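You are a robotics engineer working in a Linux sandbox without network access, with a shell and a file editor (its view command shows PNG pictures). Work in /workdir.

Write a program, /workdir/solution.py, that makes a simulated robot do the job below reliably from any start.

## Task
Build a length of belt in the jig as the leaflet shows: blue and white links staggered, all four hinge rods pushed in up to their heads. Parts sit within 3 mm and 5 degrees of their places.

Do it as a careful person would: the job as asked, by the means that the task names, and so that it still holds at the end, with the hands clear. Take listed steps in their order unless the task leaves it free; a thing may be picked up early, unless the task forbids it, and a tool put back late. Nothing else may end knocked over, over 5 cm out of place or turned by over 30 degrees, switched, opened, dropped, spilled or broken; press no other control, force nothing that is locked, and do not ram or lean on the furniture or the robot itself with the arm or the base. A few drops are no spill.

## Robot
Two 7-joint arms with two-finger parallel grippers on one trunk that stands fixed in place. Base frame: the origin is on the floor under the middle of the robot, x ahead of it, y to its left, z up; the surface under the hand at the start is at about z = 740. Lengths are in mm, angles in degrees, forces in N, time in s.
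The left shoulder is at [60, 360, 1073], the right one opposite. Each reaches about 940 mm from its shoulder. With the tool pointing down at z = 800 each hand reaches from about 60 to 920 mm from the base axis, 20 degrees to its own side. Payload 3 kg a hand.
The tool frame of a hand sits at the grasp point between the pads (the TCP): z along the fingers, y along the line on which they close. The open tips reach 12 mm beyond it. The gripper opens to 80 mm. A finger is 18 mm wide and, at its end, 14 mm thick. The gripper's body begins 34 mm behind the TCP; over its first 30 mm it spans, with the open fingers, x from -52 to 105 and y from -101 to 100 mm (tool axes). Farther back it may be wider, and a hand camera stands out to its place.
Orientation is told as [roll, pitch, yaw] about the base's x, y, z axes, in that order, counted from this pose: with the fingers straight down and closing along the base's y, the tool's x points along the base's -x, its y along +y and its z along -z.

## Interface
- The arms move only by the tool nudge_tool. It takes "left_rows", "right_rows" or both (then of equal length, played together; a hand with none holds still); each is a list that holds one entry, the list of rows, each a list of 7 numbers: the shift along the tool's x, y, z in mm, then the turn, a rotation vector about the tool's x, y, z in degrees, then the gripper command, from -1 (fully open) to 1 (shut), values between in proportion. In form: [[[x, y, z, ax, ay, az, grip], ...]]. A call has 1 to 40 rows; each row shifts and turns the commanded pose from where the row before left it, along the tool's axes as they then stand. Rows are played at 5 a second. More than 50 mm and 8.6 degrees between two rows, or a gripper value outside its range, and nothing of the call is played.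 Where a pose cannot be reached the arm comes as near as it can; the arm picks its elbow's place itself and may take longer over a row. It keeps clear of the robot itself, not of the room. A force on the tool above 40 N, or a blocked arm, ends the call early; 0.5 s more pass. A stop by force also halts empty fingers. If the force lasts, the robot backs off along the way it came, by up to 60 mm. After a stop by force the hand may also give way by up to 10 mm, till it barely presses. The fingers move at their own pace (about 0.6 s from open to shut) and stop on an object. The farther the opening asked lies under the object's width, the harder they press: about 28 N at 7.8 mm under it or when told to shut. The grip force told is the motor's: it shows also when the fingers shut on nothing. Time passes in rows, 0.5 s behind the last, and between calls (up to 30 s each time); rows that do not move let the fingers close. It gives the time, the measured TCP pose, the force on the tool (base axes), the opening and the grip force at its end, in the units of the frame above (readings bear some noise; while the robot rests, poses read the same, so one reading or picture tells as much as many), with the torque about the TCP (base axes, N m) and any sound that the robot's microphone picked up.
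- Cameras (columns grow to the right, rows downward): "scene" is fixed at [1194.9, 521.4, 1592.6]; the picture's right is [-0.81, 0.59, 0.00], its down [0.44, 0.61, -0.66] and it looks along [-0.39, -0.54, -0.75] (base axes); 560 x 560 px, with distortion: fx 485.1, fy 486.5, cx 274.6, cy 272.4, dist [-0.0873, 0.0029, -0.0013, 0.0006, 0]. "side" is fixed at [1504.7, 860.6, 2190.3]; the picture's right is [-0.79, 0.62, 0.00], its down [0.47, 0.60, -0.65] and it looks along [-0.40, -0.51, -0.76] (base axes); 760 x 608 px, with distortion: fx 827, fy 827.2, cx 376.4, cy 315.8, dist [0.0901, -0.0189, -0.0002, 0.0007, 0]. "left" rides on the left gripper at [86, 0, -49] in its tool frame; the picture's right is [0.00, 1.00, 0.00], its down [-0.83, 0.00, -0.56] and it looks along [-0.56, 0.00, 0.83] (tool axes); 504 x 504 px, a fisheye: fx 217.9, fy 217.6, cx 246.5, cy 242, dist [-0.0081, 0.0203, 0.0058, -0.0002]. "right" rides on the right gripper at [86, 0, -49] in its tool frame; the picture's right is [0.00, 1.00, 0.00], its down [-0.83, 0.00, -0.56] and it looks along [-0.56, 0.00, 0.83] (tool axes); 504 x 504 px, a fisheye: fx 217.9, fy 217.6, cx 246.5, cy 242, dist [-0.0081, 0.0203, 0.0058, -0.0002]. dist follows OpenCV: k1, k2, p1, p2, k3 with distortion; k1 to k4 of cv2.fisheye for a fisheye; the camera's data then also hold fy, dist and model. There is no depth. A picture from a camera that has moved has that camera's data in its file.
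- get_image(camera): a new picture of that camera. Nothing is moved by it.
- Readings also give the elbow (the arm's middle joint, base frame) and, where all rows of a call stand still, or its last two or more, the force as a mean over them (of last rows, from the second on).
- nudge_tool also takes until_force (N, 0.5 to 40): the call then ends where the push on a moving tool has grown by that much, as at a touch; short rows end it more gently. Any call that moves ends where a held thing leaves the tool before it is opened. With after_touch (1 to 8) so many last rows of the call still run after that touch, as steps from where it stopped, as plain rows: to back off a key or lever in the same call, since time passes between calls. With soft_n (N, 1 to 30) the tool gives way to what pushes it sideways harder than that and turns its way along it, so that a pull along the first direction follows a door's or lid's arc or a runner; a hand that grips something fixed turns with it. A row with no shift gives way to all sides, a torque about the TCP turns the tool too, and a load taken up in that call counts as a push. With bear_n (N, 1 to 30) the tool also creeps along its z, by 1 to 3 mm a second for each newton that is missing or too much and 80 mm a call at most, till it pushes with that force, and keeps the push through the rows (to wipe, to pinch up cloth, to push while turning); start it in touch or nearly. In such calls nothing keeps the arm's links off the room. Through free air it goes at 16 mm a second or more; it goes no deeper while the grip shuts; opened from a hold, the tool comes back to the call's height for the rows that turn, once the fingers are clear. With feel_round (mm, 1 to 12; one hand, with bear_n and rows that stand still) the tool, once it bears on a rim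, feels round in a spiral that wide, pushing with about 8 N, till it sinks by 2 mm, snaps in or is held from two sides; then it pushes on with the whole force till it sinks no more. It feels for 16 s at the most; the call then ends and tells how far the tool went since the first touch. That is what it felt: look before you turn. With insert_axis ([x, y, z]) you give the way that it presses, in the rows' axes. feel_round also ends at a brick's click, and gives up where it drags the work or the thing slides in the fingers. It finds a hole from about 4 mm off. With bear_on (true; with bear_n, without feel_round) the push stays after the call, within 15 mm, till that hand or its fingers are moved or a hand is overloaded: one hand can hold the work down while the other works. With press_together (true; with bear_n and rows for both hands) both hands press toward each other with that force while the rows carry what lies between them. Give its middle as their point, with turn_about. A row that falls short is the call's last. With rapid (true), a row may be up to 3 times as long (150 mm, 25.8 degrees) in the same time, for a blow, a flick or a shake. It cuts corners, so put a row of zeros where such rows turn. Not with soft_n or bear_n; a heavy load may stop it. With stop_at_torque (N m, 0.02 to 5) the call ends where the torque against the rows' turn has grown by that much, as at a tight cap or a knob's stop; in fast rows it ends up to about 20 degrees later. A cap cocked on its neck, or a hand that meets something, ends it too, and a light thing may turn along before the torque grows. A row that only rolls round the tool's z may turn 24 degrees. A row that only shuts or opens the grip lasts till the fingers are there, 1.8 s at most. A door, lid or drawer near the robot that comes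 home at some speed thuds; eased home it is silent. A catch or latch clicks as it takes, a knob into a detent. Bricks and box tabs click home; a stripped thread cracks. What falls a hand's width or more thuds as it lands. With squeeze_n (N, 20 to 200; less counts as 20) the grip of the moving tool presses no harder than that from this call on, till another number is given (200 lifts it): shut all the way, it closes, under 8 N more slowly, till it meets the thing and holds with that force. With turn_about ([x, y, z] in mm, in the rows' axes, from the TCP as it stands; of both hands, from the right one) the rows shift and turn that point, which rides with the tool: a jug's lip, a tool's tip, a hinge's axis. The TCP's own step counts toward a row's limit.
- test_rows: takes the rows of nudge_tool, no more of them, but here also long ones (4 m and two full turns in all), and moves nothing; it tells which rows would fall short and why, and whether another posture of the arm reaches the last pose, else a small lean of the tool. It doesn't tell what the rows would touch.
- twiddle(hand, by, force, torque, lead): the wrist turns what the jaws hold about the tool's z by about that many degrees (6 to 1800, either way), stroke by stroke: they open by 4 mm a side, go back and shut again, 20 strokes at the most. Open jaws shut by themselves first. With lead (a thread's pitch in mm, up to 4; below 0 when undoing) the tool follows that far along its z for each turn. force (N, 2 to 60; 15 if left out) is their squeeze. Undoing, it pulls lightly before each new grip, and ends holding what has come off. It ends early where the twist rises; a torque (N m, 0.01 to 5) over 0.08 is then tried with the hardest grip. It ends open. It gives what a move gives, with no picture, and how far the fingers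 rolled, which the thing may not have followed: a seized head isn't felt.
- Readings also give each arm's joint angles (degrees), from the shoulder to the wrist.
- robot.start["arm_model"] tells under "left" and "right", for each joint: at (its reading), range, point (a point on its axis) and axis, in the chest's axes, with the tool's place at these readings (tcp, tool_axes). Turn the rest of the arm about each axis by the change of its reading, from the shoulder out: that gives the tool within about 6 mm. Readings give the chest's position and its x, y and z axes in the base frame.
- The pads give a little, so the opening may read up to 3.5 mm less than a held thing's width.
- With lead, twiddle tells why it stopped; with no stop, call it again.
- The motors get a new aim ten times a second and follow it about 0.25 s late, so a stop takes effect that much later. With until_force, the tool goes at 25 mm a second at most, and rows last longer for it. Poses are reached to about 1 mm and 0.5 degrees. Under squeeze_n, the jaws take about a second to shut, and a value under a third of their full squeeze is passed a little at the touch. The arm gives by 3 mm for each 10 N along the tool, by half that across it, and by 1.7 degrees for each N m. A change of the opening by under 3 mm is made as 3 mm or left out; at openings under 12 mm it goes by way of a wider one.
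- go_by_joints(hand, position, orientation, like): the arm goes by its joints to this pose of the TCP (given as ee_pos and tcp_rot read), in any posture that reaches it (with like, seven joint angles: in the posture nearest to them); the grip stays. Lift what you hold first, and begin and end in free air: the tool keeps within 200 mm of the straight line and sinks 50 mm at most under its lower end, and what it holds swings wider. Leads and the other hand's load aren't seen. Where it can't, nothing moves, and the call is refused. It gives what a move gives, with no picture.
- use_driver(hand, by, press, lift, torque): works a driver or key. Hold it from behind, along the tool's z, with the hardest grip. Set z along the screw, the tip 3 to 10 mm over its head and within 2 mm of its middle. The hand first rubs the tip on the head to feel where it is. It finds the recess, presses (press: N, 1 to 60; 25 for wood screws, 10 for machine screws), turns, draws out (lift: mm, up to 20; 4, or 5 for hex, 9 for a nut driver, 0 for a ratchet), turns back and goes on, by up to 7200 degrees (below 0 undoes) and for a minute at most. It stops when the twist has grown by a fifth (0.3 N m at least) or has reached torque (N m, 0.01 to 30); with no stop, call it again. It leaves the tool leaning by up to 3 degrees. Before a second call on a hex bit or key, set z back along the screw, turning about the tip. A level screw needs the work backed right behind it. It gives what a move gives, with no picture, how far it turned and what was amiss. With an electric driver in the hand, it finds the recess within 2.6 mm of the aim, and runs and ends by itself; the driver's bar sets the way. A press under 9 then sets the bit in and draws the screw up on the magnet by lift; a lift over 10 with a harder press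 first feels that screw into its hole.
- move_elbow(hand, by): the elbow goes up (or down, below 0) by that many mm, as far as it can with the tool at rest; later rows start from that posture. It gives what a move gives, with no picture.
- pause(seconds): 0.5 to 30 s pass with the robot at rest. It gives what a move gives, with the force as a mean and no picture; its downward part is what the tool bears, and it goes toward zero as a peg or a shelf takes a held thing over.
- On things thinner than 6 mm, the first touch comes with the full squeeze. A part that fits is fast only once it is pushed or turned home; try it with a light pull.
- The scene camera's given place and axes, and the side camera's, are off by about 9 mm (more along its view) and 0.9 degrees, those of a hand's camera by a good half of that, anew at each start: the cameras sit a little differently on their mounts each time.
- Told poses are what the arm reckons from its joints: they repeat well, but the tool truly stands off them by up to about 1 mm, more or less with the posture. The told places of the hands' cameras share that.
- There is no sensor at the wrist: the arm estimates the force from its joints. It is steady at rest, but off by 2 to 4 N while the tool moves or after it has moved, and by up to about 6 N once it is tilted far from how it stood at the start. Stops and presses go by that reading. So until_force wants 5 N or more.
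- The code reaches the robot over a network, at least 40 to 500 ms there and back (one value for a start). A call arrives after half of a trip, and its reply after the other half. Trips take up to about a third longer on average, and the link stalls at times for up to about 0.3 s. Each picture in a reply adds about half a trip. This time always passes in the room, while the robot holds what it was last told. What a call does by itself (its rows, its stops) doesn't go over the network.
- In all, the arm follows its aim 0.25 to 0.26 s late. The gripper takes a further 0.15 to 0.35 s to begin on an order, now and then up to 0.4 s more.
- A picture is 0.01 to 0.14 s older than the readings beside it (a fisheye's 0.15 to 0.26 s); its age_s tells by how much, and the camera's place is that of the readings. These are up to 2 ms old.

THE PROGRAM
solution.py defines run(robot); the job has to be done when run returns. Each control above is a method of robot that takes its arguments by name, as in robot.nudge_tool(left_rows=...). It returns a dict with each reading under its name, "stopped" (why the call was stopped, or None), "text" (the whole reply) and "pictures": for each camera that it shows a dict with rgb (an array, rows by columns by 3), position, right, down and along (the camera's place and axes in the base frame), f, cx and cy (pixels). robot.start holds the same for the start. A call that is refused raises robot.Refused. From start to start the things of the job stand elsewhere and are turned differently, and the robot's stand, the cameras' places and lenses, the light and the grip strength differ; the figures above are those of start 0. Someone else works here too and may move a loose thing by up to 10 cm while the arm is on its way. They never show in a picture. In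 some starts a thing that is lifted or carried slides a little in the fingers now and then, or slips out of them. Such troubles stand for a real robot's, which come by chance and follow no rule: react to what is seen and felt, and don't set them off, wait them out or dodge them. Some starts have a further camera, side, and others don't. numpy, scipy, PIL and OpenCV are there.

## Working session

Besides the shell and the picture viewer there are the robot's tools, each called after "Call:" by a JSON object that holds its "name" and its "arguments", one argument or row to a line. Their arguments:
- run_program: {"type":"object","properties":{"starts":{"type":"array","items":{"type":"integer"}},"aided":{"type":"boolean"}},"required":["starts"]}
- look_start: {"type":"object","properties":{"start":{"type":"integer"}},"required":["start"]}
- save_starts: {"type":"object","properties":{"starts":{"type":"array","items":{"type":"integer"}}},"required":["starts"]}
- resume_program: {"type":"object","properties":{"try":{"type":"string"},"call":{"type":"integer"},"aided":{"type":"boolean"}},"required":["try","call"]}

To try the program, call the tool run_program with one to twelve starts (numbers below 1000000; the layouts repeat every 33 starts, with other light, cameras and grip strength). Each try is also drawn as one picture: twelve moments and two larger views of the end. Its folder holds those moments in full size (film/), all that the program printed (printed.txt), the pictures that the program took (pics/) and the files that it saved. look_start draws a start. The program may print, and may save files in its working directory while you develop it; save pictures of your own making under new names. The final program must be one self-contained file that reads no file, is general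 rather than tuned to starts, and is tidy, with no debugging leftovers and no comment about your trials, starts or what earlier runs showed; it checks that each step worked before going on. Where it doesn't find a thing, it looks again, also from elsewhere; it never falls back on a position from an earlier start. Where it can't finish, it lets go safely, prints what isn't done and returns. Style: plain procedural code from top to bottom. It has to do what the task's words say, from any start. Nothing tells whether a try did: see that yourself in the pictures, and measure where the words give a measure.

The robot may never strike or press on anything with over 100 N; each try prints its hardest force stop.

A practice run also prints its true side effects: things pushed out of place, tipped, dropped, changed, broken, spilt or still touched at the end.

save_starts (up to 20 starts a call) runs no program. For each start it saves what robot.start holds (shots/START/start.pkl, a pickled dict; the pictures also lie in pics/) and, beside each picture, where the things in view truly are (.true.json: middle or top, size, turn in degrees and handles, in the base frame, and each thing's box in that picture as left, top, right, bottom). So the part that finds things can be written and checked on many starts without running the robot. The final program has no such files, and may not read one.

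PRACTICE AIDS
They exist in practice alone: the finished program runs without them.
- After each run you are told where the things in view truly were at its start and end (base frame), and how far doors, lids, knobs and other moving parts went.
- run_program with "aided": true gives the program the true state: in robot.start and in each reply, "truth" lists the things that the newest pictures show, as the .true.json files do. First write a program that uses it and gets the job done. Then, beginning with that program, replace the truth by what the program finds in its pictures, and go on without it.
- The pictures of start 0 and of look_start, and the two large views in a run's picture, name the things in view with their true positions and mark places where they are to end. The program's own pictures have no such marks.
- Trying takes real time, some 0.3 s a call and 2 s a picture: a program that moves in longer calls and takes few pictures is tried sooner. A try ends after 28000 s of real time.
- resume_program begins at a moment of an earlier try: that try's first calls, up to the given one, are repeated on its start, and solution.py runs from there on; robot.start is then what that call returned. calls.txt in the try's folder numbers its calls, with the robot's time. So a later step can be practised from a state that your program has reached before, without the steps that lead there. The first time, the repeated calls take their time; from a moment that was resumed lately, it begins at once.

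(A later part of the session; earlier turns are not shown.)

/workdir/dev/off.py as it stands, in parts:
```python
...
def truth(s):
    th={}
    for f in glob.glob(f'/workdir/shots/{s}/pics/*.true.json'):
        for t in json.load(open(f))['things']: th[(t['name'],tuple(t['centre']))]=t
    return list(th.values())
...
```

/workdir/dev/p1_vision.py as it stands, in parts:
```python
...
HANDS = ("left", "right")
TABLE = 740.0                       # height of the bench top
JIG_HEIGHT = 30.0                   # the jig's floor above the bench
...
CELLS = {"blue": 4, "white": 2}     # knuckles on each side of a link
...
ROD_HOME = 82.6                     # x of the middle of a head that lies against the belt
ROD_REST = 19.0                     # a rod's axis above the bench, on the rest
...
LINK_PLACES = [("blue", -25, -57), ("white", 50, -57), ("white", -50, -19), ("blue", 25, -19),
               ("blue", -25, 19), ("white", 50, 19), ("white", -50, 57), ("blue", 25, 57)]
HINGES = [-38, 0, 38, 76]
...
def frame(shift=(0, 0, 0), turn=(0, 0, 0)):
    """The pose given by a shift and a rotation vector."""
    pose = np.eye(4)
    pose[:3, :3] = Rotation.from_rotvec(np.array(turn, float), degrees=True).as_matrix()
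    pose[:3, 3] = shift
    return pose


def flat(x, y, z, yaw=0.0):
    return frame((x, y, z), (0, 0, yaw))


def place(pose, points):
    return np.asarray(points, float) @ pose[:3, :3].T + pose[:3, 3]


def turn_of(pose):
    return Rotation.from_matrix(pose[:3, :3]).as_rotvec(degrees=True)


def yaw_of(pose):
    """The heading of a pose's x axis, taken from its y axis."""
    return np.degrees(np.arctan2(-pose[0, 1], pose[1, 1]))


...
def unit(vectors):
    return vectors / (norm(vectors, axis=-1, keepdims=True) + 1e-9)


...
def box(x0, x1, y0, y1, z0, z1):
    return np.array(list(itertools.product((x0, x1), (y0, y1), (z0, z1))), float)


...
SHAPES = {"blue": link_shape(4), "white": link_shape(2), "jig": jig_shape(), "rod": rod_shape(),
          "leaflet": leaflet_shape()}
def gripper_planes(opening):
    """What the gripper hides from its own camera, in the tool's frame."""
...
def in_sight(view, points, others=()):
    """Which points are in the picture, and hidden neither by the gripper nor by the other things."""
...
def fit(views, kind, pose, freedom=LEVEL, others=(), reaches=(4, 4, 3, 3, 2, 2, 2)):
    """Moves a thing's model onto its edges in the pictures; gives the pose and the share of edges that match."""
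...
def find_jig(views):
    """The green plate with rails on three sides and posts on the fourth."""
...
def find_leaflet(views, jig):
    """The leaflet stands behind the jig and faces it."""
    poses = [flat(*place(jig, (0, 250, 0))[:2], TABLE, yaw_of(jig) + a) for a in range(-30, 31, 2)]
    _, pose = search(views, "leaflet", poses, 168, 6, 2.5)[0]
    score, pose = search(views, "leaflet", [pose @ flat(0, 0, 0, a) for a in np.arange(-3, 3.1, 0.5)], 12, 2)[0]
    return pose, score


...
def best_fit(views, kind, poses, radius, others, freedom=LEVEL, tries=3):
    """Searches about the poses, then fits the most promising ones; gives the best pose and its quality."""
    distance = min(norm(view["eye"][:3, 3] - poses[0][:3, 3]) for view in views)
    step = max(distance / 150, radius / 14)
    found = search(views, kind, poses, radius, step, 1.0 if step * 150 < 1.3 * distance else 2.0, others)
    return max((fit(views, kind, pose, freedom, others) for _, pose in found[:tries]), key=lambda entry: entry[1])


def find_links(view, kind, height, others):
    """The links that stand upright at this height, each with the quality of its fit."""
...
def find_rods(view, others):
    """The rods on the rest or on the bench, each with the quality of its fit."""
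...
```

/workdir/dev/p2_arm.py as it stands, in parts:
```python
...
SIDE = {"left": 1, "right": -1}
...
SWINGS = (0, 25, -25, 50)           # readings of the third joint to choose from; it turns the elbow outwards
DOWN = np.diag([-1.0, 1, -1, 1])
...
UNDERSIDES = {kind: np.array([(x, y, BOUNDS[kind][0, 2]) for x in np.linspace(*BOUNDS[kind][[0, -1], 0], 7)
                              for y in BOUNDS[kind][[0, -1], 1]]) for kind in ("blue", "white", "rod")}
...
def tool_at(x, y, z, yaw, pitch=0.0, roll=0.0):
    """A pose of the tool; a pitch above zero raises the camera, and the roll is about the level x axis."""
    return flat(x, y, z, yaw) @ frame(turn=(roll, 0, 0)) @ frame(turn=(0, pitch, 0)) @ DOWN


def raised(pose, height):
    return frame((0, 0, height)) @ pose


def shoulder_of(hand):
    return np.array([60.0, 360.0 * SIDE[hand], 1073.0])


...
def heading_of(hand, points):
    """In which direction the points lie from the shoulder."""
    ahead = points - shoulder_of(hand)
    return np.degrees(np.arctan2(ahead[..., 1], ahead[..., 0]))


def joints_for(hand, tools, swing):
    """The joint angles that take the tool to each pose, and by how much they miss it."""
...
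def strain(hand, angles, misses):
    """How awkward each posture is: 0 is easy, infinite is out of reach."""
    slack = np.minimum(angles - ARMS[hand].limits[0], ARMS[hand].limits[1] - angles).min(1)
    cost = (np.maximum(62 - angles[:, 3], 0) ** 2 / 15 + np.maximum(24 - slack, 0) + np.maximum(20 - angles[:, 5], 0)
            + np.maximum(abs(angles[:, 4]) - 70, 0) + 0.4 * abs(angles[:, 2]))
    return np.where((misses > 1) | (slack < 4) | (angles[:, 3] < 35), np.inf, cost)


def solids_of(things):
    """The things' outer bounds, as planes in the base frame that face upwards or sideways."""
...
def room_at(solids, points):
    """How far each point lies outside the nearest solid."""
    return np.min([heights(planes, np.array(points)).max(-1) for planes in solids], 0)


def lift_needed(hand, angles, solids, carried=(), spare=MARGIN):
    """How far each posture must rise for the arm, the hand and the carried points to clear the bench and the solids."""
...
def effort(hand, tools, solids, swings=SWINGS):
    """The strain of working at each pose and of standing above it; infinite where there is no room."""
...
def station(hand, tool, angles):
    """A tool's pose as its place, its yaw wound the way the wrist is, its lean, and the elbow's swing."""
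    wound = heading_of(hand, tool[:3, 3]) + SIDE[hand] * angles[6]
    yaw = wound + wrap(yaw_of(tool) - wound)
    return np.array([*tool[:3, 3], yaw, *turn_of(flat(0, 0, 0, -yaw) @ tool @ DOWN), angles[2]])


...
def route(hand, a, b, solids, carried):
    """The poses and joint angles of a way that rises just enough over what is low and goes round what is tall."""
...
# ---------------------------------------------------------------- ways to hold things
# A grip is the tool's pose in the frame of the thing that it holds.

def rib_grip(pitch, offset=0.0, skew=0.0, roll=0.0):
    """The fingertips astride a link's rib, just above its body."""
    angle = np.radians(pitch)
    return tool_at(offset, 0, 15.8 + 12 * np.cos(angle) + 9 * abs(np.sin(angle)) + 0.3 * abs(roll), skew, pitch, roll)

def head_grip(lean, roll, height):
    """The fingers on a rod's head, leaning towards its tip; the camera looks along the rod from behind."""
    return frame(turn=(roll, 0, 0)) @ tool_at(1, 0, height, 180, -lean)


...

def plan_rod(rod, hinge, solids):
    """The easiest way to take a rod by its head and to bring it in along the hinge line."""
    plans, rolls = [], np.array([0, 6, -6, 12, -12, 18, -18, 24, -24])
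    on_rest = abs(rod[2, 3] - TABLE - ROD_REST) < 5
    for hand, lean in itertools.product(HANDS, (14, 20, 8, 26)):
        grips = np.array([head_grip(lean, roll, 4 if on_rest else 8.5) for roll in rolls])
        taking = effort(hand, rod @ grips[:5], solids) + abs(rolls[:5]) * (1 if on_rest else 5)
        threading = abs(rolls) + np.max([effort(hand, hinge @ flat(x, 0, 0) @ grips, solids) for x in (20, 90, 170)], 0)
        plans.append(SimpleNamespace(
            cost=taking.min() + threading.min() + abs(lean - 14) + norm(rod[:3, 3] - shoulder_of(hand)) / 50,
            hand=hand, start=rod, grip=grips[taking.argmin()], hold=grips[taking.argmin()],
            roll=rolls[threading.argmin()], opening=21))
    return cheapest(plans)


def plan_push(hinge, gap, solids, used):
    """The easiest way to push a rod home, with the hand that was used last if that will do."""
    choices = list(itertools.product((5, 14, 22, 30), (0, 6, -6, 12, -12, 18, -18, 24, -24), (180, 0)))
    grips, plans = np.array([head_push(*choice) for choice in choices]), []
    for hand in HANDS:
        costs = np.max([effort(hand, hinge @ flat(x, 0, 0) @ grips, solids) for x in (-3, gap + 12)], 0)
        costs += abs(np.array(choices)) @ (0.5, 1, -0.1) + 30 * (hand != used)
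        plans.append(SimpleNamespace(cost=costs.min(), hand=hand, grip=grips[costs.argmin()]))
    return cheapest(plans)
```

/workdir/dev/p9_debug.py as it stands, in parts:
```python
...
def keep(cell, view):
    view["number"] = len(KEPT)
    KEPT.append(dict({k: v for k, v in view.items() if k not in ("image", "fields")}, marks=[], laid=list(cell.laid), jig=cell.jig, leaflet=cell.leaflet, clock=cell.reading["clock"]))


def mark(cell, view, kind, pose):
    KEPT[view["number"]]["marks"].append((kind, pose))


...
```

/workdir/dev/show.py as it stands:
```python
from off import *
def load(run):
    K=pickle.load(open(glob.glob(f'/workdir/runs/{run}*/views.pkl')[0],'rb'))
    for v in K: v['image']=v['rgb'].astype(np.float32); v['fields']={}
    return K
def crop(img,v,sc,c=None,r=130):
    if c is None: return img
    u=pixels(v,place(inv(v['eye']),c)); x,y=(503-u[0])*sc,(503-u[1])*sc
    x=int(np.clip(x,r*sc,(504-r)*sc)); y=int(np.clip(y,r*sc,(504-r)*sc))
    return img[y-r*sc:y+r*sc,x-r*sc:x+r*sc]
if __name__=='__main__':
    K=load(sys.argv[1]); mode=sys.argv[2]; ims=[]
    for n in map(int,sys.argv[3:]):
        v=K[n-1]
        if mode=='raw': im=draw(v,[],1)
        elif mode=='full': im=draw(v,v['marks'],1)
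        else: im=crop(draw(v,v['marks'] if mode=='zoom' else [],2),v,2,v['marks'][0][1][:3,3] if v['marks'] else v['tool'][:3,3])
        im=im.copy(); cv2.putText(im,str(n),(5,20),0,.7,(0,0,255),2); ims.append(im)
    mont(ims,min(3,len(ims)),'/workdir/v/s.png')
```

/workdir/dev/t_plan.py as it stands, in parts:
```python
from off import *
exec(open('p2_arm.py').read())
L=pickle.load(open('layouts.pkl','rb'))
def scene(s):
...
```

```bash
cd /workdir/dev; cat > t_x.py <<'E'
from t_plan import *
np.set_printoptions(precision=0,suppress=True,linewidth=220)
for s in (30,3,10):
    jig,leaf,links,rods=scene(s); fixed=[('jig',jig),('leaflet',leaf)]+[('rest',p) for k,p in rods]+[(k,jig@flat(x,y,0)) for k,x,y in LINK_PLACES]
    print(s,jig[:2,3],yaw_of(jig),'leaf in jig',(inv(jig)@leaf)[:3,3],yaw_of(inv(jig)@leaf),[p[:2,3] for k,p in rods],yaw_of(rods[0][1]))
    sol=solids_of(fixed); hinge=jig@flat(ROD_HOME,76,7); rolls=np.array([0,6,-6,12,-12,18,-18,24,-24,30,-30,36,-36])
    for hand in HANDS:
      for lean in (2,8,14,20,26):
        grips=np.array([head_grip(lean,r,4) for r in rolls])
        print(hand,lean,np.max([effort(hand,hinge@flat(x,0,0)@grips,sol) for x in (20,90,170)],0),'take',[effort(hand,p@grips[:1],sol).round() for k,p in rods])
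E
python3 t_x.py
```

```text
30 [689. -13.] -89.12687940203759 leaf in jig [130. 120. -30.] -7.000000000000005 [array([ 526., -398.]), array([ 557., -383.]), array([ 587., -368.]), array([ 617., -352.])] -63.0
left 2 [inf inf inf inf inf inf inf inf inf inf inf inf inf] take [array([inf]), array([inf]), array([inf]), array([inf])]
left 8 [inf inf inf inf inf inf inf inf inf inf inf inf inf] take [array([inf]), array([inf]), array([inf]), array([inf])]
left 14 [inf inf inf inf inf inf inf inf inf inf inf inf inf] take [array([inf]), array([inf]), array([inf]), array([inf])]
left 20 [inf inf inf inf inf inf inf inf inf inf inf inf inf] take [array([inf]), array([inf]), array([inf]), array([inf])]
left 26 [inf inf inf inf inf inf inf inf inf inf inf inf inf] take [array([inf]), array([inf]), array([inf]), array([inf])]
right 2 [inf inf inf inf inf inf inf inf inf inf inf inf inf] take [array([5.]), array([2.]), array([0.]), array([0.])]
right 8 [inf inf inf inf inf inf inf inf inf inf inf inf inf] take [array([0.]), array([0.]), array([0.]), array([0.])]
right 14 [inf inf inf inf inf inf inf inf inf 18. inf 56. inf] take [array([0.]), array([0.]), array([0.]), array([0.])]
right 20 [inf inf inf inf inf inf inf inf inf 17. inf 60. inf] take [array([0.]), array([0.]), array([0.]), array([0.])]
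right 26 [inf inf inf inf inf inf inf inf inf 18. inf inf inf] take [array([0.]), array([0.]), array([0.]), array([0.])]
3 [650.  21.] 89.5339768364023 leaf in jig [ 12. 182. -30.] 3.466023163597683 [array([878., 364.]), array([847., 379.]), array([816., 393.]), array([785., 407.])] 65.0
left 2 [ 0.  0.  8.  0. 18.  6. 36. inf 59. inf 75. inf inf] take [array([inf]), array([20.]), array([0.]), array([0.])]
left 8 [ 0.  0.  7.  0. 22.  3. 45. inf 61. inf 98. inf inf] take [array([inf]), array([inf]), array([1.]), array([0.])]
left 14 [ 0.  0. 19.  0. 29.  0. 72.  0. 81.  0. inf  6. inf] take [array([inf]), array([inf]), array([7.]), array([0.])]
left 20 [ 0.  0. 23.  0. 40.  0. inf  0. 85.  0. inf 12. inf] take [array([inf]), array([inf]), array([29.]), array([0.])]
left 26 [ 0.  0. 28.  0. 71.  0. 65.  0. inf  0. inf inf inf] take [array([inf]), array([inf]), array([inf]), array([4.])]
right 2 [inf inf inf inf inf inf inf inf inf inf inf inf inf] take [array([inf]), array([inf]), array([inf]), array([inf])]
right 8 [inf inf inf inf inf inf inf inf inf inf inf inf inf] take [array([inf]), array([inf]), array([inf]), array([inf])]
right 14 [inf inf inf inf inf inf inf inf inf inf inf inf inf] take [array([inf]), array([inf]), array([inf]), array([inf])]
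right 20 [inf inf inf inf inf inf inf inf inf inf inf inf inf] take [array([inf]), array([inf]), array([inf]), array([inf])]
right 26 [inf inf inf inf inf inf inf inf inf inf inf inf inf] take [array([inf]), array([inf]), array([inf]), array([inf])]
10 [633.  18.] -89.1126131591047 leaf in jig [ 81. 145. -30.] -9.499999999999988 [array([ 521., -422.]), array([ 548., -401.]), array([ 575., -380.]), array([ 602., -360.])] -53.0
left 2 [inf inf inf inf inf inf inf inf inf inf inf inf inf] take [array([inf]), array([inf]), array([inf]), array([inf])]
left 8 [inf inf inf inf inf inf inf inf inf inf inf inf inf] take [array([inf]), array([inf]), array([inf]), array([inf])]
left 14 [inf inf inf inf inf inf inf inf inf inf inf inf inf] take [array([inf]), array([inf]), array([inf]), array([inf])]
left 20 [inf inf inf inf inf inf inf inf inf inf inf inf inf] take [array([inf]), array([inf]), array([inf]), array([inf])]
left 26 [inf inf inf inf inf inf inf inf inf inf inf inf inf] take [array([inf]), array([inf]), array([inf]), array([inf])]
right 2 [inf inf inf inf inf inf inf inf inf inf inf inf inf] take [array([4.]), array([2.]), array([0.]), array([0.])]
right 8 [inf inf inf inf inf inf inf inf inf inf inf inf inf] take [array([0.]), array([0.]), array([0.]), array([0.])]
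right 14 [inf inf inf inf inf inf inf 17. inf 45. inf 61. inf] take [array([0.]), array([0.]), array([0.]), array([0.])]
right 20 [inf inf inf inf inf inf inf 14. inf 44. inf 70. inf] take [array([0.]), array([0.]), array([0.]), array([0.])]
right 26 [inf inf inf inf inf inf inf inf inf 36. inf inf inf] take [array([0.]), array([0.]), array([0.]), array([0.])]
```

```bash
cd /workdir/runs; grep -h -E "STOP|NOTE" 010*/log.txt 009*/log.txt | sed -E 's/^[0-9]+s (c|call )[0-9]+ (#[0-9]+ )?//' | cut -c1-75 | sed -E 's/[-0-9.]+/N/g' | sort | uniq -c | sort -rn | head -20; grep -h -B3 -A4 LOST 010*/log.txt | cut -c1-220 | head -30; grep -h "over jig" 010*/log.txt | awk '{print $14}' | sort -n | head -8 | tr '\n' ' '; cd ../dev; cat > t_x.py <<'E'
from t_plan import *
np.set_printoptions(precision=0,suppress=True,linewidth=220)
for s in range(0,33,2):
    jig,leaf,links,rods=scene(s)
    print(s,[k[0] for k,p in links].count('b'),len(links),len(rods),'heads',[(inv(jig)@p)[:2,3] for k,p in rods][::3],'tips',[place(inv(jig)@p,(-156,0,0))[:2] for k,p in rods][::3], sorted(set(t['name'] for t in truth(s))) if s==0 else '')
E
python3 t_x.py
```

```text
     23 l STOP out of reach [N N N] [N N N] [N, N, N
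      5 NOTE the left forearm leant on something, up to N N
      2 r STOP stopped in row N (right hand): the force on the tool changed [N 
      2 r STOP stopped in row N (right hand): the force on the tool change [N 
      2 l STOP stopped in row N (left hand): the arm was blocked (forearm o [N 
      2 NOTE the right forearm leant on something, up to N N
      2 NOTE stopped in row N (left hand): the arm was blocked (forearm on somethin
      1 r STOP stopped in row N (right hand): the held thing left the tool; [N 
      1 r STOP stopped in row N (right hand): the arm was blocked; the comm [N 
      1 r STOP stopped in row N (right hand): the arm was blocked (upper a [N 
      1 l STOP stopped in row N (left hand): the held thing left the tool;  [N 
      1 l STOP stopped in row N (left hand): the force on the tool changed [N 
      1 l STOP stopped in row N (left hand): the force on the tool changed  [N 
      1 l STOP stopped in row N (left hand): the arm was blocked; the comma [N 
      1 l STOP stopped in row N (left hand): the arm was blocked; the comm [N 
      1 NOTE the right upper arm leant on something, up to N N
      1 NOTE stopped in row N (right hand): the held thing left the tool; the comma
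      1 NOTE stopped in row N (right hand): the arm was blocked; the commanded pose
      1 NOTE stopped in row N (right hand): the arm was blocked (upper arm on some
      1 NOTE stopped in row N (left hand): the held thing left the tool; the comman
397s c209 #42 r travel [822.4 -371.7 805.7] -0.00 rows 5 top 811.72 swing -3.56
399s call 210 NOTE stopped in row 8 (right hand): the held thing left the tool; the commanded pose is now the measured one
399s c210 #42 r STOP stopped in row 8 (right hand): the held thing left the tool; [827.5 -373.6 808.8] [822.4 -371.7 811.7] [0.1, -1.3, -1.6]
399s c210 #42 r LOST white [827.5 -373.7 779.1] [-394.0 -117.1 9.1]
401s c211 #42 r FIND AGAIN white [827.5 -373.7 779.1]
401s c211 #42 r travel [798.4 -397.2 881.0] 38.98 rows 8 top 881.00 swing -7.52
404s c213 #43  found white [852.2 -371.9 740.0] 18.23 0.73
404s c213 #43 r PLAN 6 white [852.2 -371.9 740.0] swing 0 cost 26.19 [0.0 -9.0 0.0] 0.00 to [653.0 -29.9 770.0]
--
225s c101 #22 l travel [721.3 -19.9 833.8] -89.95 rows 21 top 834.10 swing 4.21
228s call 102 NOTE stopped in row 9 (left hand): the held thing left the tool; the commanded pose is now the measured one
228s c102 #22 l STOP stopped in row 9 (left hand): the held thing left the tool;  [612.3 263.7 805.2] [721.3 -19.9 834.1] [0.3, 0.5, 1.1]
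228s c102 #22 l LOST white [612.3 263.7 777.4] [-333.7 -127.8 7.4]
230s c103 #22 l FIND AGAIN white [612.3 263.7 777.4]
230s c103 #22 l travel [588.1 292.4 881.0] -49.89 rows 12 top 881.00 swing 4.10
234s c105 #23  found white [597.1 293.1 740.0] 51.67 0.71
234s c105 #23 l PLAN 2 white [597.1 293.1 740.0] swing 0 cost 12.71 [0.0 0.0 0.0] 0.00 to [721.3 -19.9 770.0]
0.66 0.66 0.69 0.70 0.71 0.72 0.72 0.72 0 4 8 4 heads [array([466., -53.]), array([402.,  27.])] tips [array([ 344., -150.]), array([281., -71.])] ['belt leaflet', 'hinge rod', 'long belt link', 'rod rest', 'short belt link']
2 4 8 4 heads [array([436., -56.]), array([421.,  45.])] tips [array([282., -79.]), array([267.,  21.])] 
4 4 8 4 heads [array([427., -91.]), array([444.,   9.])] tips [array([274., -65.]), array([290.,  35.])] 
6 4 8 4 heads [array([412., -17.]), array([403.,  85.])] tips [array([257., -31.]), array([247.,  71.])] 
8 4 8 4 heads [array([470., -82.]), array([428.,  11.])] tips [array([ 328., -147.]), array([286., -53.])] 
10 4 8 4 heads [array([ 439., -119.]), array([378., -37.])] tips [array([ 313., -211.]), array([ 252., -129.])] 
12 4 8 4 heads [array([ 384., -171.]), array([423., -77.])] tips [array([ 239., -113.]), array([278., -19.])] 
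14 4 8 4 heads [array([ 361., -169.]), array([324., -74.])] tips [array([ 215., -224.]), array([ 178., -129.])] 
16 4 8 4 heads [array([ 426., -165.]), array([420., -63.])] tips [array([ 271., -174.]), array([264., -72.])] 
18 4 8 4 heads [array([ 281., -187.]), array([289., -85.])] tips [array([ 125., -177.]), array([133., -75.])] 
20 4 8 4 heads [array([352.,   9.]), array([350., 111.])] tips [array([197.,   4.]), array([194., 106.])] 
22 4 8 4 heads [array([421., -27.]), array([432.,  74.])] tips [array([266., -10.]), array([277.,  91.])] 
24 4 8 4 heads [array([428., -41.]), array([412.,  60.])] tips [array([273., -65.]), array([258.,  36.])] 
26 4 8 4 heads [array([ 430., -155.]), array([449., -54.])] tips [array([ 277., -126.]), array([296., -26.])] 
28 4 8 4 heads [array([431., -45.]), array([386.,  47.])] tips [array([ 291., -113.]), array([246., -21.])] 
30 4 8 4 heads [array([ 383., -170.]), array([338., -78.])] tips [array([ 242., -238.]), array([ 198., -147.])] 
32 4 8 4 heads [array([ 463., -121.]), array([426., -25.])] tips [array([ 317., -176.]), array([280., -81.])] grep: 009*/log.txt: No such file or directory
```

```bash
cd /workdir/dev; python3 - <<'E'
s=open('p2_arm.py').read()
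s=s.replace("np.array([0, 6, -6, 12, -12, 18, -18, 24, -24])","np.array(ROLLS)").replace("(0, 6, -6, 12, -12, 18, -18, 24, -24), (180, 0)","ROLLS, (180, 0)").replace("(14, 20, 8, 26)","(14, 20, 8, 26, 2)")
s=s.replace("""# A grip is the tool's pose in the frame of the thing that it holds.

""","""# A grip is the tool's pose in the frame of the thing that it holds.

ROLLS = (0, 6, -6, 12, -12, 18, -18, 24, -24, 30, -30)      # the hand may roll about a rod to clear the leaflet


""")
open('p2_arm.py','w').write(s)
E
cat > p3_robot.py <<'E'


# ---------------------------------------------------------------- moving the hands

LOW_THINGS = np.array([[0, 0, 1, -TABLE - 28]])     # a part may lie anywhere on the bench
TALL_THINGS = np.array([[0, 0, 1, -TABLE - 270]])   # and the leaflet may stand anywhere, till it is found


def measured(cell, hand):
    pose = frame(cell.reading[hand + "_ee_pos"])
    pose[:3, :3] = Rotation.from_euler("xyz", cell.reading[hand + "_tcp_rot"], degrees=True).as_matrix()
    return pose @ DOWN


def apart(a, b):
    """The distance between two poses; a degree counts as a millimetre."""
    return max(norm(a[:3, 3] - b[:3, 3]), norm(turn_of(inv(a) @ b)))


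def play(cell, hand, poses, still=2, **limits):
    """Takes the hand through the poses, one a row; tells whether nothing stopped it."""
    poses = np.array([cell.aim[hand], *poses])
    rows = [[*step[:3, 3], *turn_of(step)] for step in inv(poses[:-1]) @ poses[1:]] + [[0] * 6] * still
    rows = [[float(value) for value in row] + [1 - cell.opening[hand] / 40] for row in rows]
    for first in range(0, len(rows), 40):
        cell.reading = cell.robot.nudge_tool(**{hand + "_rows": [rows[first:first + 40]]}, **limits)
        if cell.reading["stopped"] or "out of reach" in cell.reading["text"]:  #DBG
            log(cell, hand, "STOP", (cell.reading["stopped"] or "out of reach")[:70], measured(cell, hand)[:3, 3], poses[-1][:3, 3], cell.reading[hand + "_wrist_force"])  #DBG
        if cell.reading["stopped"]:
            cell.aim[hand] = measured(cell, hand)
            return False
    fell_short = "out of reach" in cell.reading["text"] and apart(poses[-1], measured(cell, hand)) > 3
    cell.aim[hand] = measured(cell, hand) if fell_short else poses[-1]
    return True


def line(cell, hand, goal, step):
    change = inv(cell.aim[hand]) @ goal
    shift, turn = change[:3, 3], turn_of(change)
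    count = int(max(norm(shift) / step, norm(turn) / min(step, 6))) + 1
    return [cell.aim[hand] @ frame(shift * k / count, turn * k / count) for k in range(1, count + 1)]


def move(cell, hand, goal, step=15, still=2):
    return play(cell, hand, line(cell, hand, goal, step), still)


def rise(cell, hand, height):
    return move(cell, hand, raised(cell.aim[hand], height), 8, 0)


def creep(cell, hand, goal, force=8, step=3):
    """A slow, straight move that ends at a touch; gives the distance that is left."""
    play(cell, hand, line(cell, hand, goal, step), 1, until_force=force)
    return norm(goal[:3, 3] - measured(cell, hand)[:3, 3])


def settle(cell, hand, goal, tolerance=0.3):
    """Brings the measured pose onto the goal, against the friction of the joints; tells whether it came close."""
    going = move(cell, hand, goal)
    for repeat in range(5):
        error = inv(measured(cell, hand)) @ goal
        if not (going and tolerance < apart(error, frame()) < 8):
            break
        going = move(cell, hand, cell.aim[hand] @ frame(0.8 * error[:3, 3], 0.8 * turn_of(error)), still=1)
    log(cell, hand, "settled", repeat, measured(cell, hand)[:3, 3] - goal[:3, 3], turn_of(measured(cell, hand) @ inv(goal)), "aim", cell.aim[hand][:3, 3] - goal[:3, 3])  #DBG
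    close = going and apart(measured(cell, hand), goal) < 1.5
    cell.aim[hand] = goal if close else measured(cell, hand)
    return close


def set_fingers(cell, hand, opening):
    """Opens or shuts the fingers; gives the opening that they come to."""
    cell.opening[hand] = opening
    play(cell, hand, [], 4)
    return cell.reading[hand + "_opening"]


def holding(cell, hand):
    return cell.opening[hand] == 0 and cell.reading[hand + "_opening"] > 2.5


def fixtures(cell):
    """What stays where it is: the jig, the leaflet, the belt so far, the rods in it and the rod rest."""
    belt = [(LINK_PLACES[k][0], cell.jig @ flat(*LINK_PLACES[k][1:], 0)) for k in cell.laid]
    rods = [("rod", cell.jig @ flat(ROD_HOME + gap, y, 7)) for y, gap in cell.gaps.items()]
    return [("jig", cell.jig), ("leaflet", cell.leaflet)] + belt + rods + cell.rests


def obstacles(cell, but=None):
    if cell.leaflet is None:
        return [TALL_THINGS]
    return solids_of(fixtures(cell) + [(part.kind, part.pose) for part in cell.loose if part is not but])


def follow(cell, hand, poses, angles, solids, carried):
    """Goes along a route by the joints, in strides as long as are clear; tells whether nothing stopped it."""
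    here = 0
    while here < len(poses) - 1:
        for there in range(min(here + 16, len(poses) - 1), here, -1):
            if lift_needed(hand, np.linspace(angles[here], angles[there], 17), solids, carried).max() < 2:
                break
        turns = Rotation.from_matrix((poses[there] @ DOWN)[:3, :3]).as_euler("xyz", degrees=True)
        try:
            cell.reading = cell.robot.go_by_joints(hand=hand, position=poses[there, :3, 3].tolist(),
                                                   orientation=turns.tolist(), like=angles[there].tolist())
            cell.aim[hand] = measured(cell, hand) if cell.reading["stopped"] else poses[there]
            log(cell, hand, "  stride", here, there, len(poses) - 1, measured(cell, hand)[:3, 3] - poses[there, :3, 3], np.array(cell.reading[hand + "_joint angles"]) - angles[there], ("STOP " + cell.reading["stopped"][:70]) if cell.reading["stopped"] else "")  #DBG
        except cell.robot.Refused:
            import sys; log(cell, hand, "  REFUSED", here, there, poses[there, :3, 3], angles[there], str(sys.exc_info()[1])[:160])  #DBG
            play(cell, hand, [*line(cell, hand, poses[here], 15), *poses[here + 1:there + 1]], 0)
        if cell.reading["stopped"]:
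            return False
        here = there
    return True


def travel(cell, hand, goal, work=(), part=None):
    """Brings the hand to the goal, or as low over it as is clear; tells whether nothing stopped it.

    The other hand makes way, and the elbow is set for the poses of the work with the part.
    """
    other = HANDS[hand == "left"]
    if apart(goal, parking(hand)) > 1:
        park(cell, other)
    half, held = cell.opening[hand] / 2 + 17, part if holding(cell, hand) else None
    carried = [box(-10, 10, -half, half, -10, 12)] + ([place(inv(held.grip), UNDERSIDES[held.kind])] if held else [])
    solids = obstacles(cell, held) + [LOW_THINGS]
    swing = min(SWINGS, key=lambda swing: effort(hand, work or [goal], obstacles(cell, part), [swing]).max())
    final = joints_for(hand, goal[None], swing)[0]
    poses, angles = route(hand, station(hand, cell.aim[hand], cell.reading[hand + "_joint angles"]),
                          station(hand, goal, final[0]), solids, carried)
    lift = max(lift_needed(hand, final, solids, carried)[0], 0)
    log(cell, hand, "travel", goal[:3, 3], yaw_of(goal), "rows", len(poses), "top", poses[:, 2, 3].max(), "swing", swing, "lift", lift)  #DBG
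    return (move(cell, hand, poses[0], 12, 0) and follow(cell, hand, poses, angles, solids, carried)
            and move(cell, hand, raised(goal, min(lift, poses[-1, 2, 3] - goal[2, 3]))))


def parking(hand):
    return tool_at(430, 500 * SIDE[hand], TABLE + 330, -15 * SIDE[hand])


def park(cell, hand):
    for repeat in range(3):
        if apart(cell.aim[hand], parking(hand)) > 20:
            travel(cell, hand, parking(hand))


# ---------------------------------------------------------------- looking

OVERVIEWS = [(500, 290, 0), (770, 230, 0), (420, 180, -100), (640, 450, 0), (700, 170, -130), (400, 480, 60)]


def camera_pose(picture):
    pose = frame(picture["position"])
    pose[:3, :3] = Rotation.from_matrix(np.array([picture[key] for key in ("right", "down", "along")]).T).as_matrix()
    return pose


def view_of(cell, hand, picture):
    tool = measured(cell, hand)
    return dict(picture, image=picture["rgb"].astype(np.float32), hand=hand, tool=tool, eye=tool @ cell.mount[hand],
                gripper=gripper_planes(cell.reading[hand + "_opening"]), fields={})


def look(cell, hand):
    view = view_of(cell, hand, cell.robot.get_image(camera=hand)["pictures"][hand])
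    keep(cell, view)  #DBG
    return view


def vantage(cell, hand, point, height, twist):
    """A pose within reach from which the hand's camera sees the point from about this height."""
    yaw, towards = heading_of(hand, point) + SIDE[hand] * twist, np.r_[unit((shoulder_of(hand) - point)[:2]), 0]
    choices = list(itertools.product((0, 20, -20, 40, -40), (0, 15), (0, 25, 50, 80, 120, 180), (0, 50, 120, 200)))
    poses = np.array([tool_at(*(point + back * towards + (0, 0, up)), yaw + turn, pitch)
                      for turn, pitch, back, up in choices]) @ frame((0.65 * height - 86, 0, 49 - height))
    angles, misses = joints_for(hand, poses, 0)
    costs = np.minimum(strain(hand, angles, misses), 500) + misses + abs(np.array(choices)) @ (0.5, 0.5, 0.6, 1)
    costs += 4 * np.maximum(lift_needed(hand, angles, obstacles(cell), [box(-10, 10, -57, 57, 0, 12)]) + 30, 0)
    return poses[costs.argmin()]


def look_at(cell, hand, point, height, twist=-40):
    cell.opening[hand] = 80
    travel(cell, hand, vantage(cell, hand, point, height, twist))
    return look(cell, hand)


def overview(cell, hand, x, y, yaw):
    """A picture from high over the bench, where nothing is in the hand's way."""
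    cell.opening[hand] = 80
    travel(cell, hand, tool_at(x, SIDE[hand] * y, TABLE + 325, SIDE[hand] * yaw))
    return look(cell, hand)


def screens(cell, but=None):
    """The fixed things that may hide a part."""
    return [(kind, pose) for kind, pose in fixtures(cell) if kind in SHAPES and (but is None or apart(pose, but) > 10)]


def jig_in(cell, view, others=()):
    """The jig's pose as this picture shows it, if it shows enough of it; else its known pose."""
    others = screens(cell, cell.jig) + list(others)
    pose, quality = max((fit([view], "jig", raised(cell.jig, height), (2, 2, 1.5, 0.2, 0.2, 0.4), others)
                         for height in (0, -1.5, 1.5)), key=lambda entry: entry[1])
    mark(cell, view, "jig", pose)  #DBG
    log(cell, view["hand"], "  jig", (inv(cell.jig) @ pose)[:3, 3], turn_of(inv(cell.jig) @ pose), quality)  #DBG
    return pose if quality > 0.4 else cell.jig


def calibrate(cell, views, doubt):
    """Finds how the cameras sit on the hands and where the jig is, from pictures of the jig."""
    sightings, others, freedom = [], [("leaflet", cell.leaflet)], (5, 5, 5, 1, 1, 2)
    for view in views:
        pose, quality = max((best_fit([view], "jig", [raised(cell.jig, height)], 1.5 * doubt, others, freedom)
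                             for height in np.linspace(-doubt, doubt, 9)), key=lambda entry: entry[1])
        pose, quality = fit([view], "jig", pose, freedom, others)
        log(cell, view["hand"], "sighting", pose[:3, 3], quality)  #DBG
        if quality > 0.4 and in_sight(view, place(pose, SHAPES["jig"]["points"]), others).mean() > 0.6:
            sightings.append((view, inv(view["eye"]) @ pose))

    def unpack(values):
        mounts = {hand: cell.told_mount[hand] @ frame(*change)
                  for hand, change in zip(HANDS, values[:12].reshape(2, 2, 3))}
        return mounts, flat(values[12], values[13], TABLE + JIG_HEIGHT, values[14])

    def errors(values):
        mounts, jig = unpack(values)
        terms = [values[:12] / np.tile((5, 5, 5, 0.5, 0.5, 0.5), 2)]
        for view, seen in sightings:
            miss, far = inv(jig) @ view["tool"] @ mounts[view["hand"]] @ seen, (norm(seen[:3, 3]) / 300) ** 2
            terms += [miss[:3, 3] / (0.4 + 0.5 * far), turn_of(miss) / (0.12 + 0.12 * far)]
        return np.concatenate(terms)

    solution = least_squares(errors, np.r_[np.zeros(12), cell.jig[:2, 3], yaw_of(cell.jig)], loss="soft_l1")
    cell.mount, cell.jig = unpack(solution.x)
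    log(cell, "", "calibrated", solution.x, "rms", np.sqrt(np.mean(solution.fun[12:] ** 2)))  #DBG
    for view in views:
        view["eye"] = view["tool"] @ cell.mount[view["hand"]]


def overlaps(a, b):
    """Whether two finds take up the same room, so that only one of them can be real."""
    cores = [place(part.pose, [(-x, 0, 0) for x in range(0, 160, 10)] if part.kind == "rod" else
                   [(x, 0, 7) for x in np.linspace(-1, 1, 7) * (12.5 * CELLS[part.kind] - 15)]) for part in (a, b)]
    return norm((cores[0][:, None] - cores[1])[..., :2], axis=2).min() < (14 if "rod" in (a.kind, b.kind) else 32)


def lacking(cell):
    """The kinds of part of which fewer are known than are still needed."""
    needed = [kind for k, (kind, _, _) in enumerate(LINK_PLACES) if k not in cell.laid]
    needed += ["rod" for y in HINGES if y not in cell.gaps]
    known = [part.kind for part in cell.loose]
    return [kind for kind in ("blue", "rod", "white") if known.count(kind) < needed.count(kind)]


def take_stock(cell, views):
    """Adds the lacking parts that these pictures show on the bench to those that are known."""
    for kind in lacking(cell):
        finds, others = [], screens(cell)
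        for view in views:
            found = find_rods(view, others) if kind == "rod" else find_links(view, kind, TABLE, others)
            finds += [(quality - norm(pose[:3, 3] - view["eye"][:3, 3]) / 2000, pose) for pose, quality in found]
        for score, pose in sorted(finds, key=lambda find: -find[0]):
            part = SimpleNamespace(kind=kind, pose=pose, score=score, misses=0)
            doubted = [other for other in cell.doubted if other.kind == kind and apart(other.pose, pose) < 10]
            if (kind in lacking(cell) and not doubted and not any(overlaps(part, known) for known in cell.loose)
                    and room_at(solids_of(fixtures(cell)[:2]), pose[:3, 3] + (0, 0, 3)) > 3):
                cell.loose.append(part)
                log(cell, "", "found", kind, pose[:3, 3], yaw_of(pose), score)  #DBG


def survey(cell, overviews=OVERVIEWS):
    """Looks over the bench, from one place after another, till no part is lacking."""
    for first, hand in itertools.product(range(0, len(overviews), 2), HANDS):
        for x, y, yaw in overviews[first:first + 2]:
            if lacking(cell):
                take_stock(cell, [overview(cell, hand, x, y, yaw)])


def get_bearings(cell):
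    """Finds the jig and the leaflet, calibrates the cameras and finds the parts; tells whether the jig was found."""
    views = [view_of(cell, hand, cell.reading["pictures"][hand]) for hand in HANDS]
    for first in range(0, len(OVERVIEWS), 2):
        views += [overview(cell, hand, *spot) for hand in HANDS for spot in OVERVIEWS[first:first + 2]]
        jig, quality = find_jig(views)
        if quality > 0.4:
            break
    else:
        return False
    cell.jig = flat(*jig[:2, 3], TABLE + JIG_HEIGHT, yaw_of(jig))
    cell.leaflet, score = find_leaflet(views, cell.jig)
    log(cell, "", "jig", jig[:3, 3], yaw_of(jig), quality, "leaflet", cell.leaflet[:3, 3], yaw_of(cell.leaflet), score)  #DBG
    close = [look_at(cell, hand, cell.jig[:3, 3], 150, twist) for hand in HANDS[::-1] for twist in (60, -40, -140)]
    for doubt in (16, 4):
        calibrate(cell, views + close, doubt)
    cell.leaflet, score = find_leaflet(views, cell.jig)
    log(cell, "", "leaflet", cell.leaflet[:3, 3], yaw_of(cell.leaflet), score)  #DBG
    take_stock(cell, views[2:] + close[1::3])
    survey(cell, OVERVIEWS[2:])
    cell.rests = [("rest", part.pose) for part in cell.loose if part.kind == "rod" and on_rest(part.pose)]
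    return True
E
python3 - <<'E'
s=open('/workdir/dev/p2_arm.py').read()
s=s.replace("""    on_rest = abs(rod[2, 3] - TABLE - ROD_REST) < 5
    for hand, lean in""","""    for hand, lean in""").replace("4 if on_rest else 8.5","4 if on_rest(rod) else 8.5").replace("(1 if on_rest else 5)","(1 if on_rest(rod) else 5)")
s=s.replace("def plan_rod(","""def on_rest(rod):
    return abs(rod[2, 3] - TABLE - ROD_REST) < 3


def plan_rod(""")
open('/workdir/dev/p2_arm.py','w').write(s)
E
```

```text
(no output)
```

```bash
cd /workdir/dev; grep -h -E "threading|pushed" ../runs/010_start{41,67,68}/log.txt | cut -c1-120 | head -24; cat > t_x.py <<'E'
from show import *
np.set_printoptions(precision=1,suppress=True,linewidth=200)
exec(open('p2_arm.py').read()); exec(open('p3_robot.py').read())
log=lambda *a:None; mark=log
for run in ('010_start41','010_start36','009_start0','009_start6','010_start67','010_start68'):
    K=load(run); ns=[i for i,v in enumerate(K) if v['marks'] and v['marks'][0][0]=='rod' and v['marks'][0][1][2,3]>770]
    out=[]
    for i in ns[:12:1]:
        v=K[i]; cell=SimpleNamespace(jig=v['jig'],leaflet=v['leaflet'],laid=list(range(8)),gaps={},rests=[])
        others=screens(cell,cell.jig)
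        pose, q = max((fit([v], "jig", raised(cell.jig, h), (2, 2, 1.5, 0.2, 0.2, 0.4), others) for h in (0, -1.5, 1.5)), key=lambda e: e[1])
        tip=place(inv(cell.jig)@v['marks'][0][1],(-156,0,0)); e=np.array([75,tip[1],7])
        out.append(f"{place(inv(cell.jig)@pose,e)-e}{q:.2f}")
    print(run,' '.join(out))
# absent links
for run in ('010_start41','010_start36','010_start67','010_start68','010_start52'):
    K=load(run); out=[]
    for i,v in enumerate(K):
        if i and len(v['laid'])>len(K[i-1]['laid']) and len(v['laid'])<8:
            cell=SimpleNamespace(jig=v['jig'],leaflet=v['leaflet'],laid=v['laid'],gaps={},rests=[]); jig=jig_in(cell,v); r=[]
            for k in (len(v['laid'])-1,len(v['laid'])):
                kind,x,y=LINK_PLACES[k]; goal=jig@flat(x,y,0); r.append(fit([v],kind,goal,(2,)*6,screens(cell,goal))[1])
            out.append(f'{r[0]:.2f}/{r[1]:.2f}')
    print(run,' '.join(out))
E
python3 t_x.py
```

```text
455s c245 #46 l threading 130 0.53 [0.6, -0.5, -1.0] [0.05, 0.23, -0.13]
458s c246 #46 l threading 100 0.64 [0.4, -1.2, 0.1] [0.06, 0.12, -0.08]
460s c247 #46 l threading 70 0.63 [0.5, 0.1, 0.8] [-0.1, 0.16, -0.08]
462s c248 #46 l threading 45 1.27 [0.1, -0.6, -0.4] [-0.05, 0.09, -0.15]
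465s c249 #46 l threading 20 1.12 [0.6, -1.7, -0.5] [0.09, 0.19, -0.09]
478s c256 #46 l pushed -1.60 [-0.3, 4.2, -1.8]
511s c279 #51 l threading 130 0.72 [0.1, 0.0, -1.9] [0.08, 0.12, -0.09]
514s c280 #51 l threading 100 1.09 [1.8, -0.2, -1.7] [0.02, 0.29, -0.09]
516s c281 #51 l threading 70 1.22 [0.8, 0.4, -0.1] [-0.08, 0.27, -0.21]
518s c282 #51 l threading 45 0.75 [1.8, -0.2, -1.9] [0.03, 0.33, -0.07]
521s c283 #51 l threading 20 0.77 [0.2, -0.5, -0.4] [0.0, 0.12, -0.14]
534s c290 #51 l pushed -1.40 [0.2, 2.2, -1.1]
572s c317 #56 l threading 130 0.57 [1.0, -0.1, -1.1] [-0.02, 0.21, -0.18]
574s c318 #56 l threading 100 0.31 [0.2, -0.3, 0.5] [0.12, 0.19, -0.17]
577s c319 #56 l threading 70 0.99 [1.1, 0.0, -1.5] [-0.04, 0.3, -0.14]
579s c320 #56 l threading 45 0.99 [0.6, -0.7, -1.1] [0.11, 0.17, -0.24]
581s c321 #56 l threading 20 0.58 [-0.7, -0.6, -1.9] [0.0, 0.07, -0.15]
594s c328 #56 l pushed -1.69 [-1.3, 4.2, -0.2]
636s c358 #62 l threading 130 0.33 [-0.4, 0.0, -2.1] [-0.03, 0.09, -0.05]
638s c359 #62 l threading 100 0.15 [-0.5, -0.6, 0.5] [-0.08, 0.07, -0.04]
641s c360 #62 l threading 70 1.31 [0.9, 0.0, 1.6] [-0.23, 0.24, -0.02]
643s c361 #62 l threading 45 0.96 [1.3, 0.8, -1.6] [-0.08, 0.22, -0.05]
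645s c362 #62 l threading 20 0.98 [1.6, -0.8, -0.3] [0.03, 0.23, -0.12]
659s c369 #62 l pushed -1.52 [0.7, 4.4, -0.4]
010_start41 [0.4 0.9 0.6]0.68 [0.2 0.7 0.4]0.69 [0.6 0.6 0.4]0.76 [0.7 1.  0.5]0.63 [0.4 0.6 0.4]0.65 [0.7 0.6 0.5]0.65 [-0.9  0.5  0.1]0.63 [-0.3  0.5  0.3]0.64 [0.1 0.4 0.6]0.63 [0.5 0.3 0.3]0.47 [-0.7  0.7  0.5]0.36 [-0.3  0.3  0.5]0.41
010_start36 [-0.4 -0.2  0.4]0.70 [ 0.1 -0.8  0.5]0.62 [-0.  -0.5  0.5]0.73 [ 0.4 -0.3  0.5]0.68 [ 0.7 -0.4  0.5]0.78 [ 0.  -0.4  0.3]0.77 [-0.  -0.1  0.4]0.76 [-0.1 -0.4  0.4]0.75 [ 0.4 -1.1  0.3]0.72 [-0.2 -0.2  0.6]0.73 [ 0.2 -0.6  0.3]0.77 [-0.  -0.4  0.4]0.78
009_start0 [0. 0. 0.]0.00 [0. 0. 0.]0.00 [0. 0. 0.]0.00 [0. 0. 0.]0.00 [0. 0. 0.]0.00 [0. 0. 0.]0.00 [-0.2 -0.   0.6]0.73 [-0.1  0.   0.8]0.48 [0.1 0.  0.6]0.80 [-0.8 -0.5  0.5]0.53 [0.8 0.3 0.6]0.46 [-0.  -0.6  0.8]0.56
009_start6 [1.2 0.2 0.1]0.59 [0.4 0.2 0.7]0.80 [ 0.5  0.3 -0.1]0.70 [0.3 0.2 1.2]0.75 [0.3 0.3 0.9]0.67 [ 0.3 -0.2  0.5]0.64 [0.4 0.1 0.4]0.61 [0.3 0.3 0.9]0.69 [-0.  -0.1  0.2]0.67 [-1.5 -0.6  0. ]0.46 [-0.2  0.2  0.5]0.41 [ 0.4 -0.   0.6]0.45
010_start67 [0.1 0.2 0.5]0.59 [ 0.3 -0.   0.6]0.73 [0.1 0.3 0.1]0.73
010_start68 [-0.6  0.3  0.9]0.71 [0.3 0.1 0.5]0.70 [-0.4  0.2  0.2]0.72
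010_start41 0.86/0.18 0.81/0.11 0.89/0.14 0.76/0.04 0.88/0.23 0.87/0.12 0.85/0.20
010_start36 0.85/0.15 0.85/0.00 0.87/0.14 0.81/0.07 0.90/0.17 0.81/0.11 0.89/0.14
010_start67 0.88/0.21 0.82/0.13 0.75/0.11 0.86/0.15 0.74/0.19 0.81/0.19 0.88/0.12
010_start68 0.90/0.21 0.89/0.17 0.88/0.12 0.86/0.11 0.81/0.18 0.51/0.18 0.89/0.16
010_start52 0.90/0.21 0.87/0.00 0.85/0.14 0.80/0.09 0.75/0.10 0.84/0.43 0.83/0.18
```

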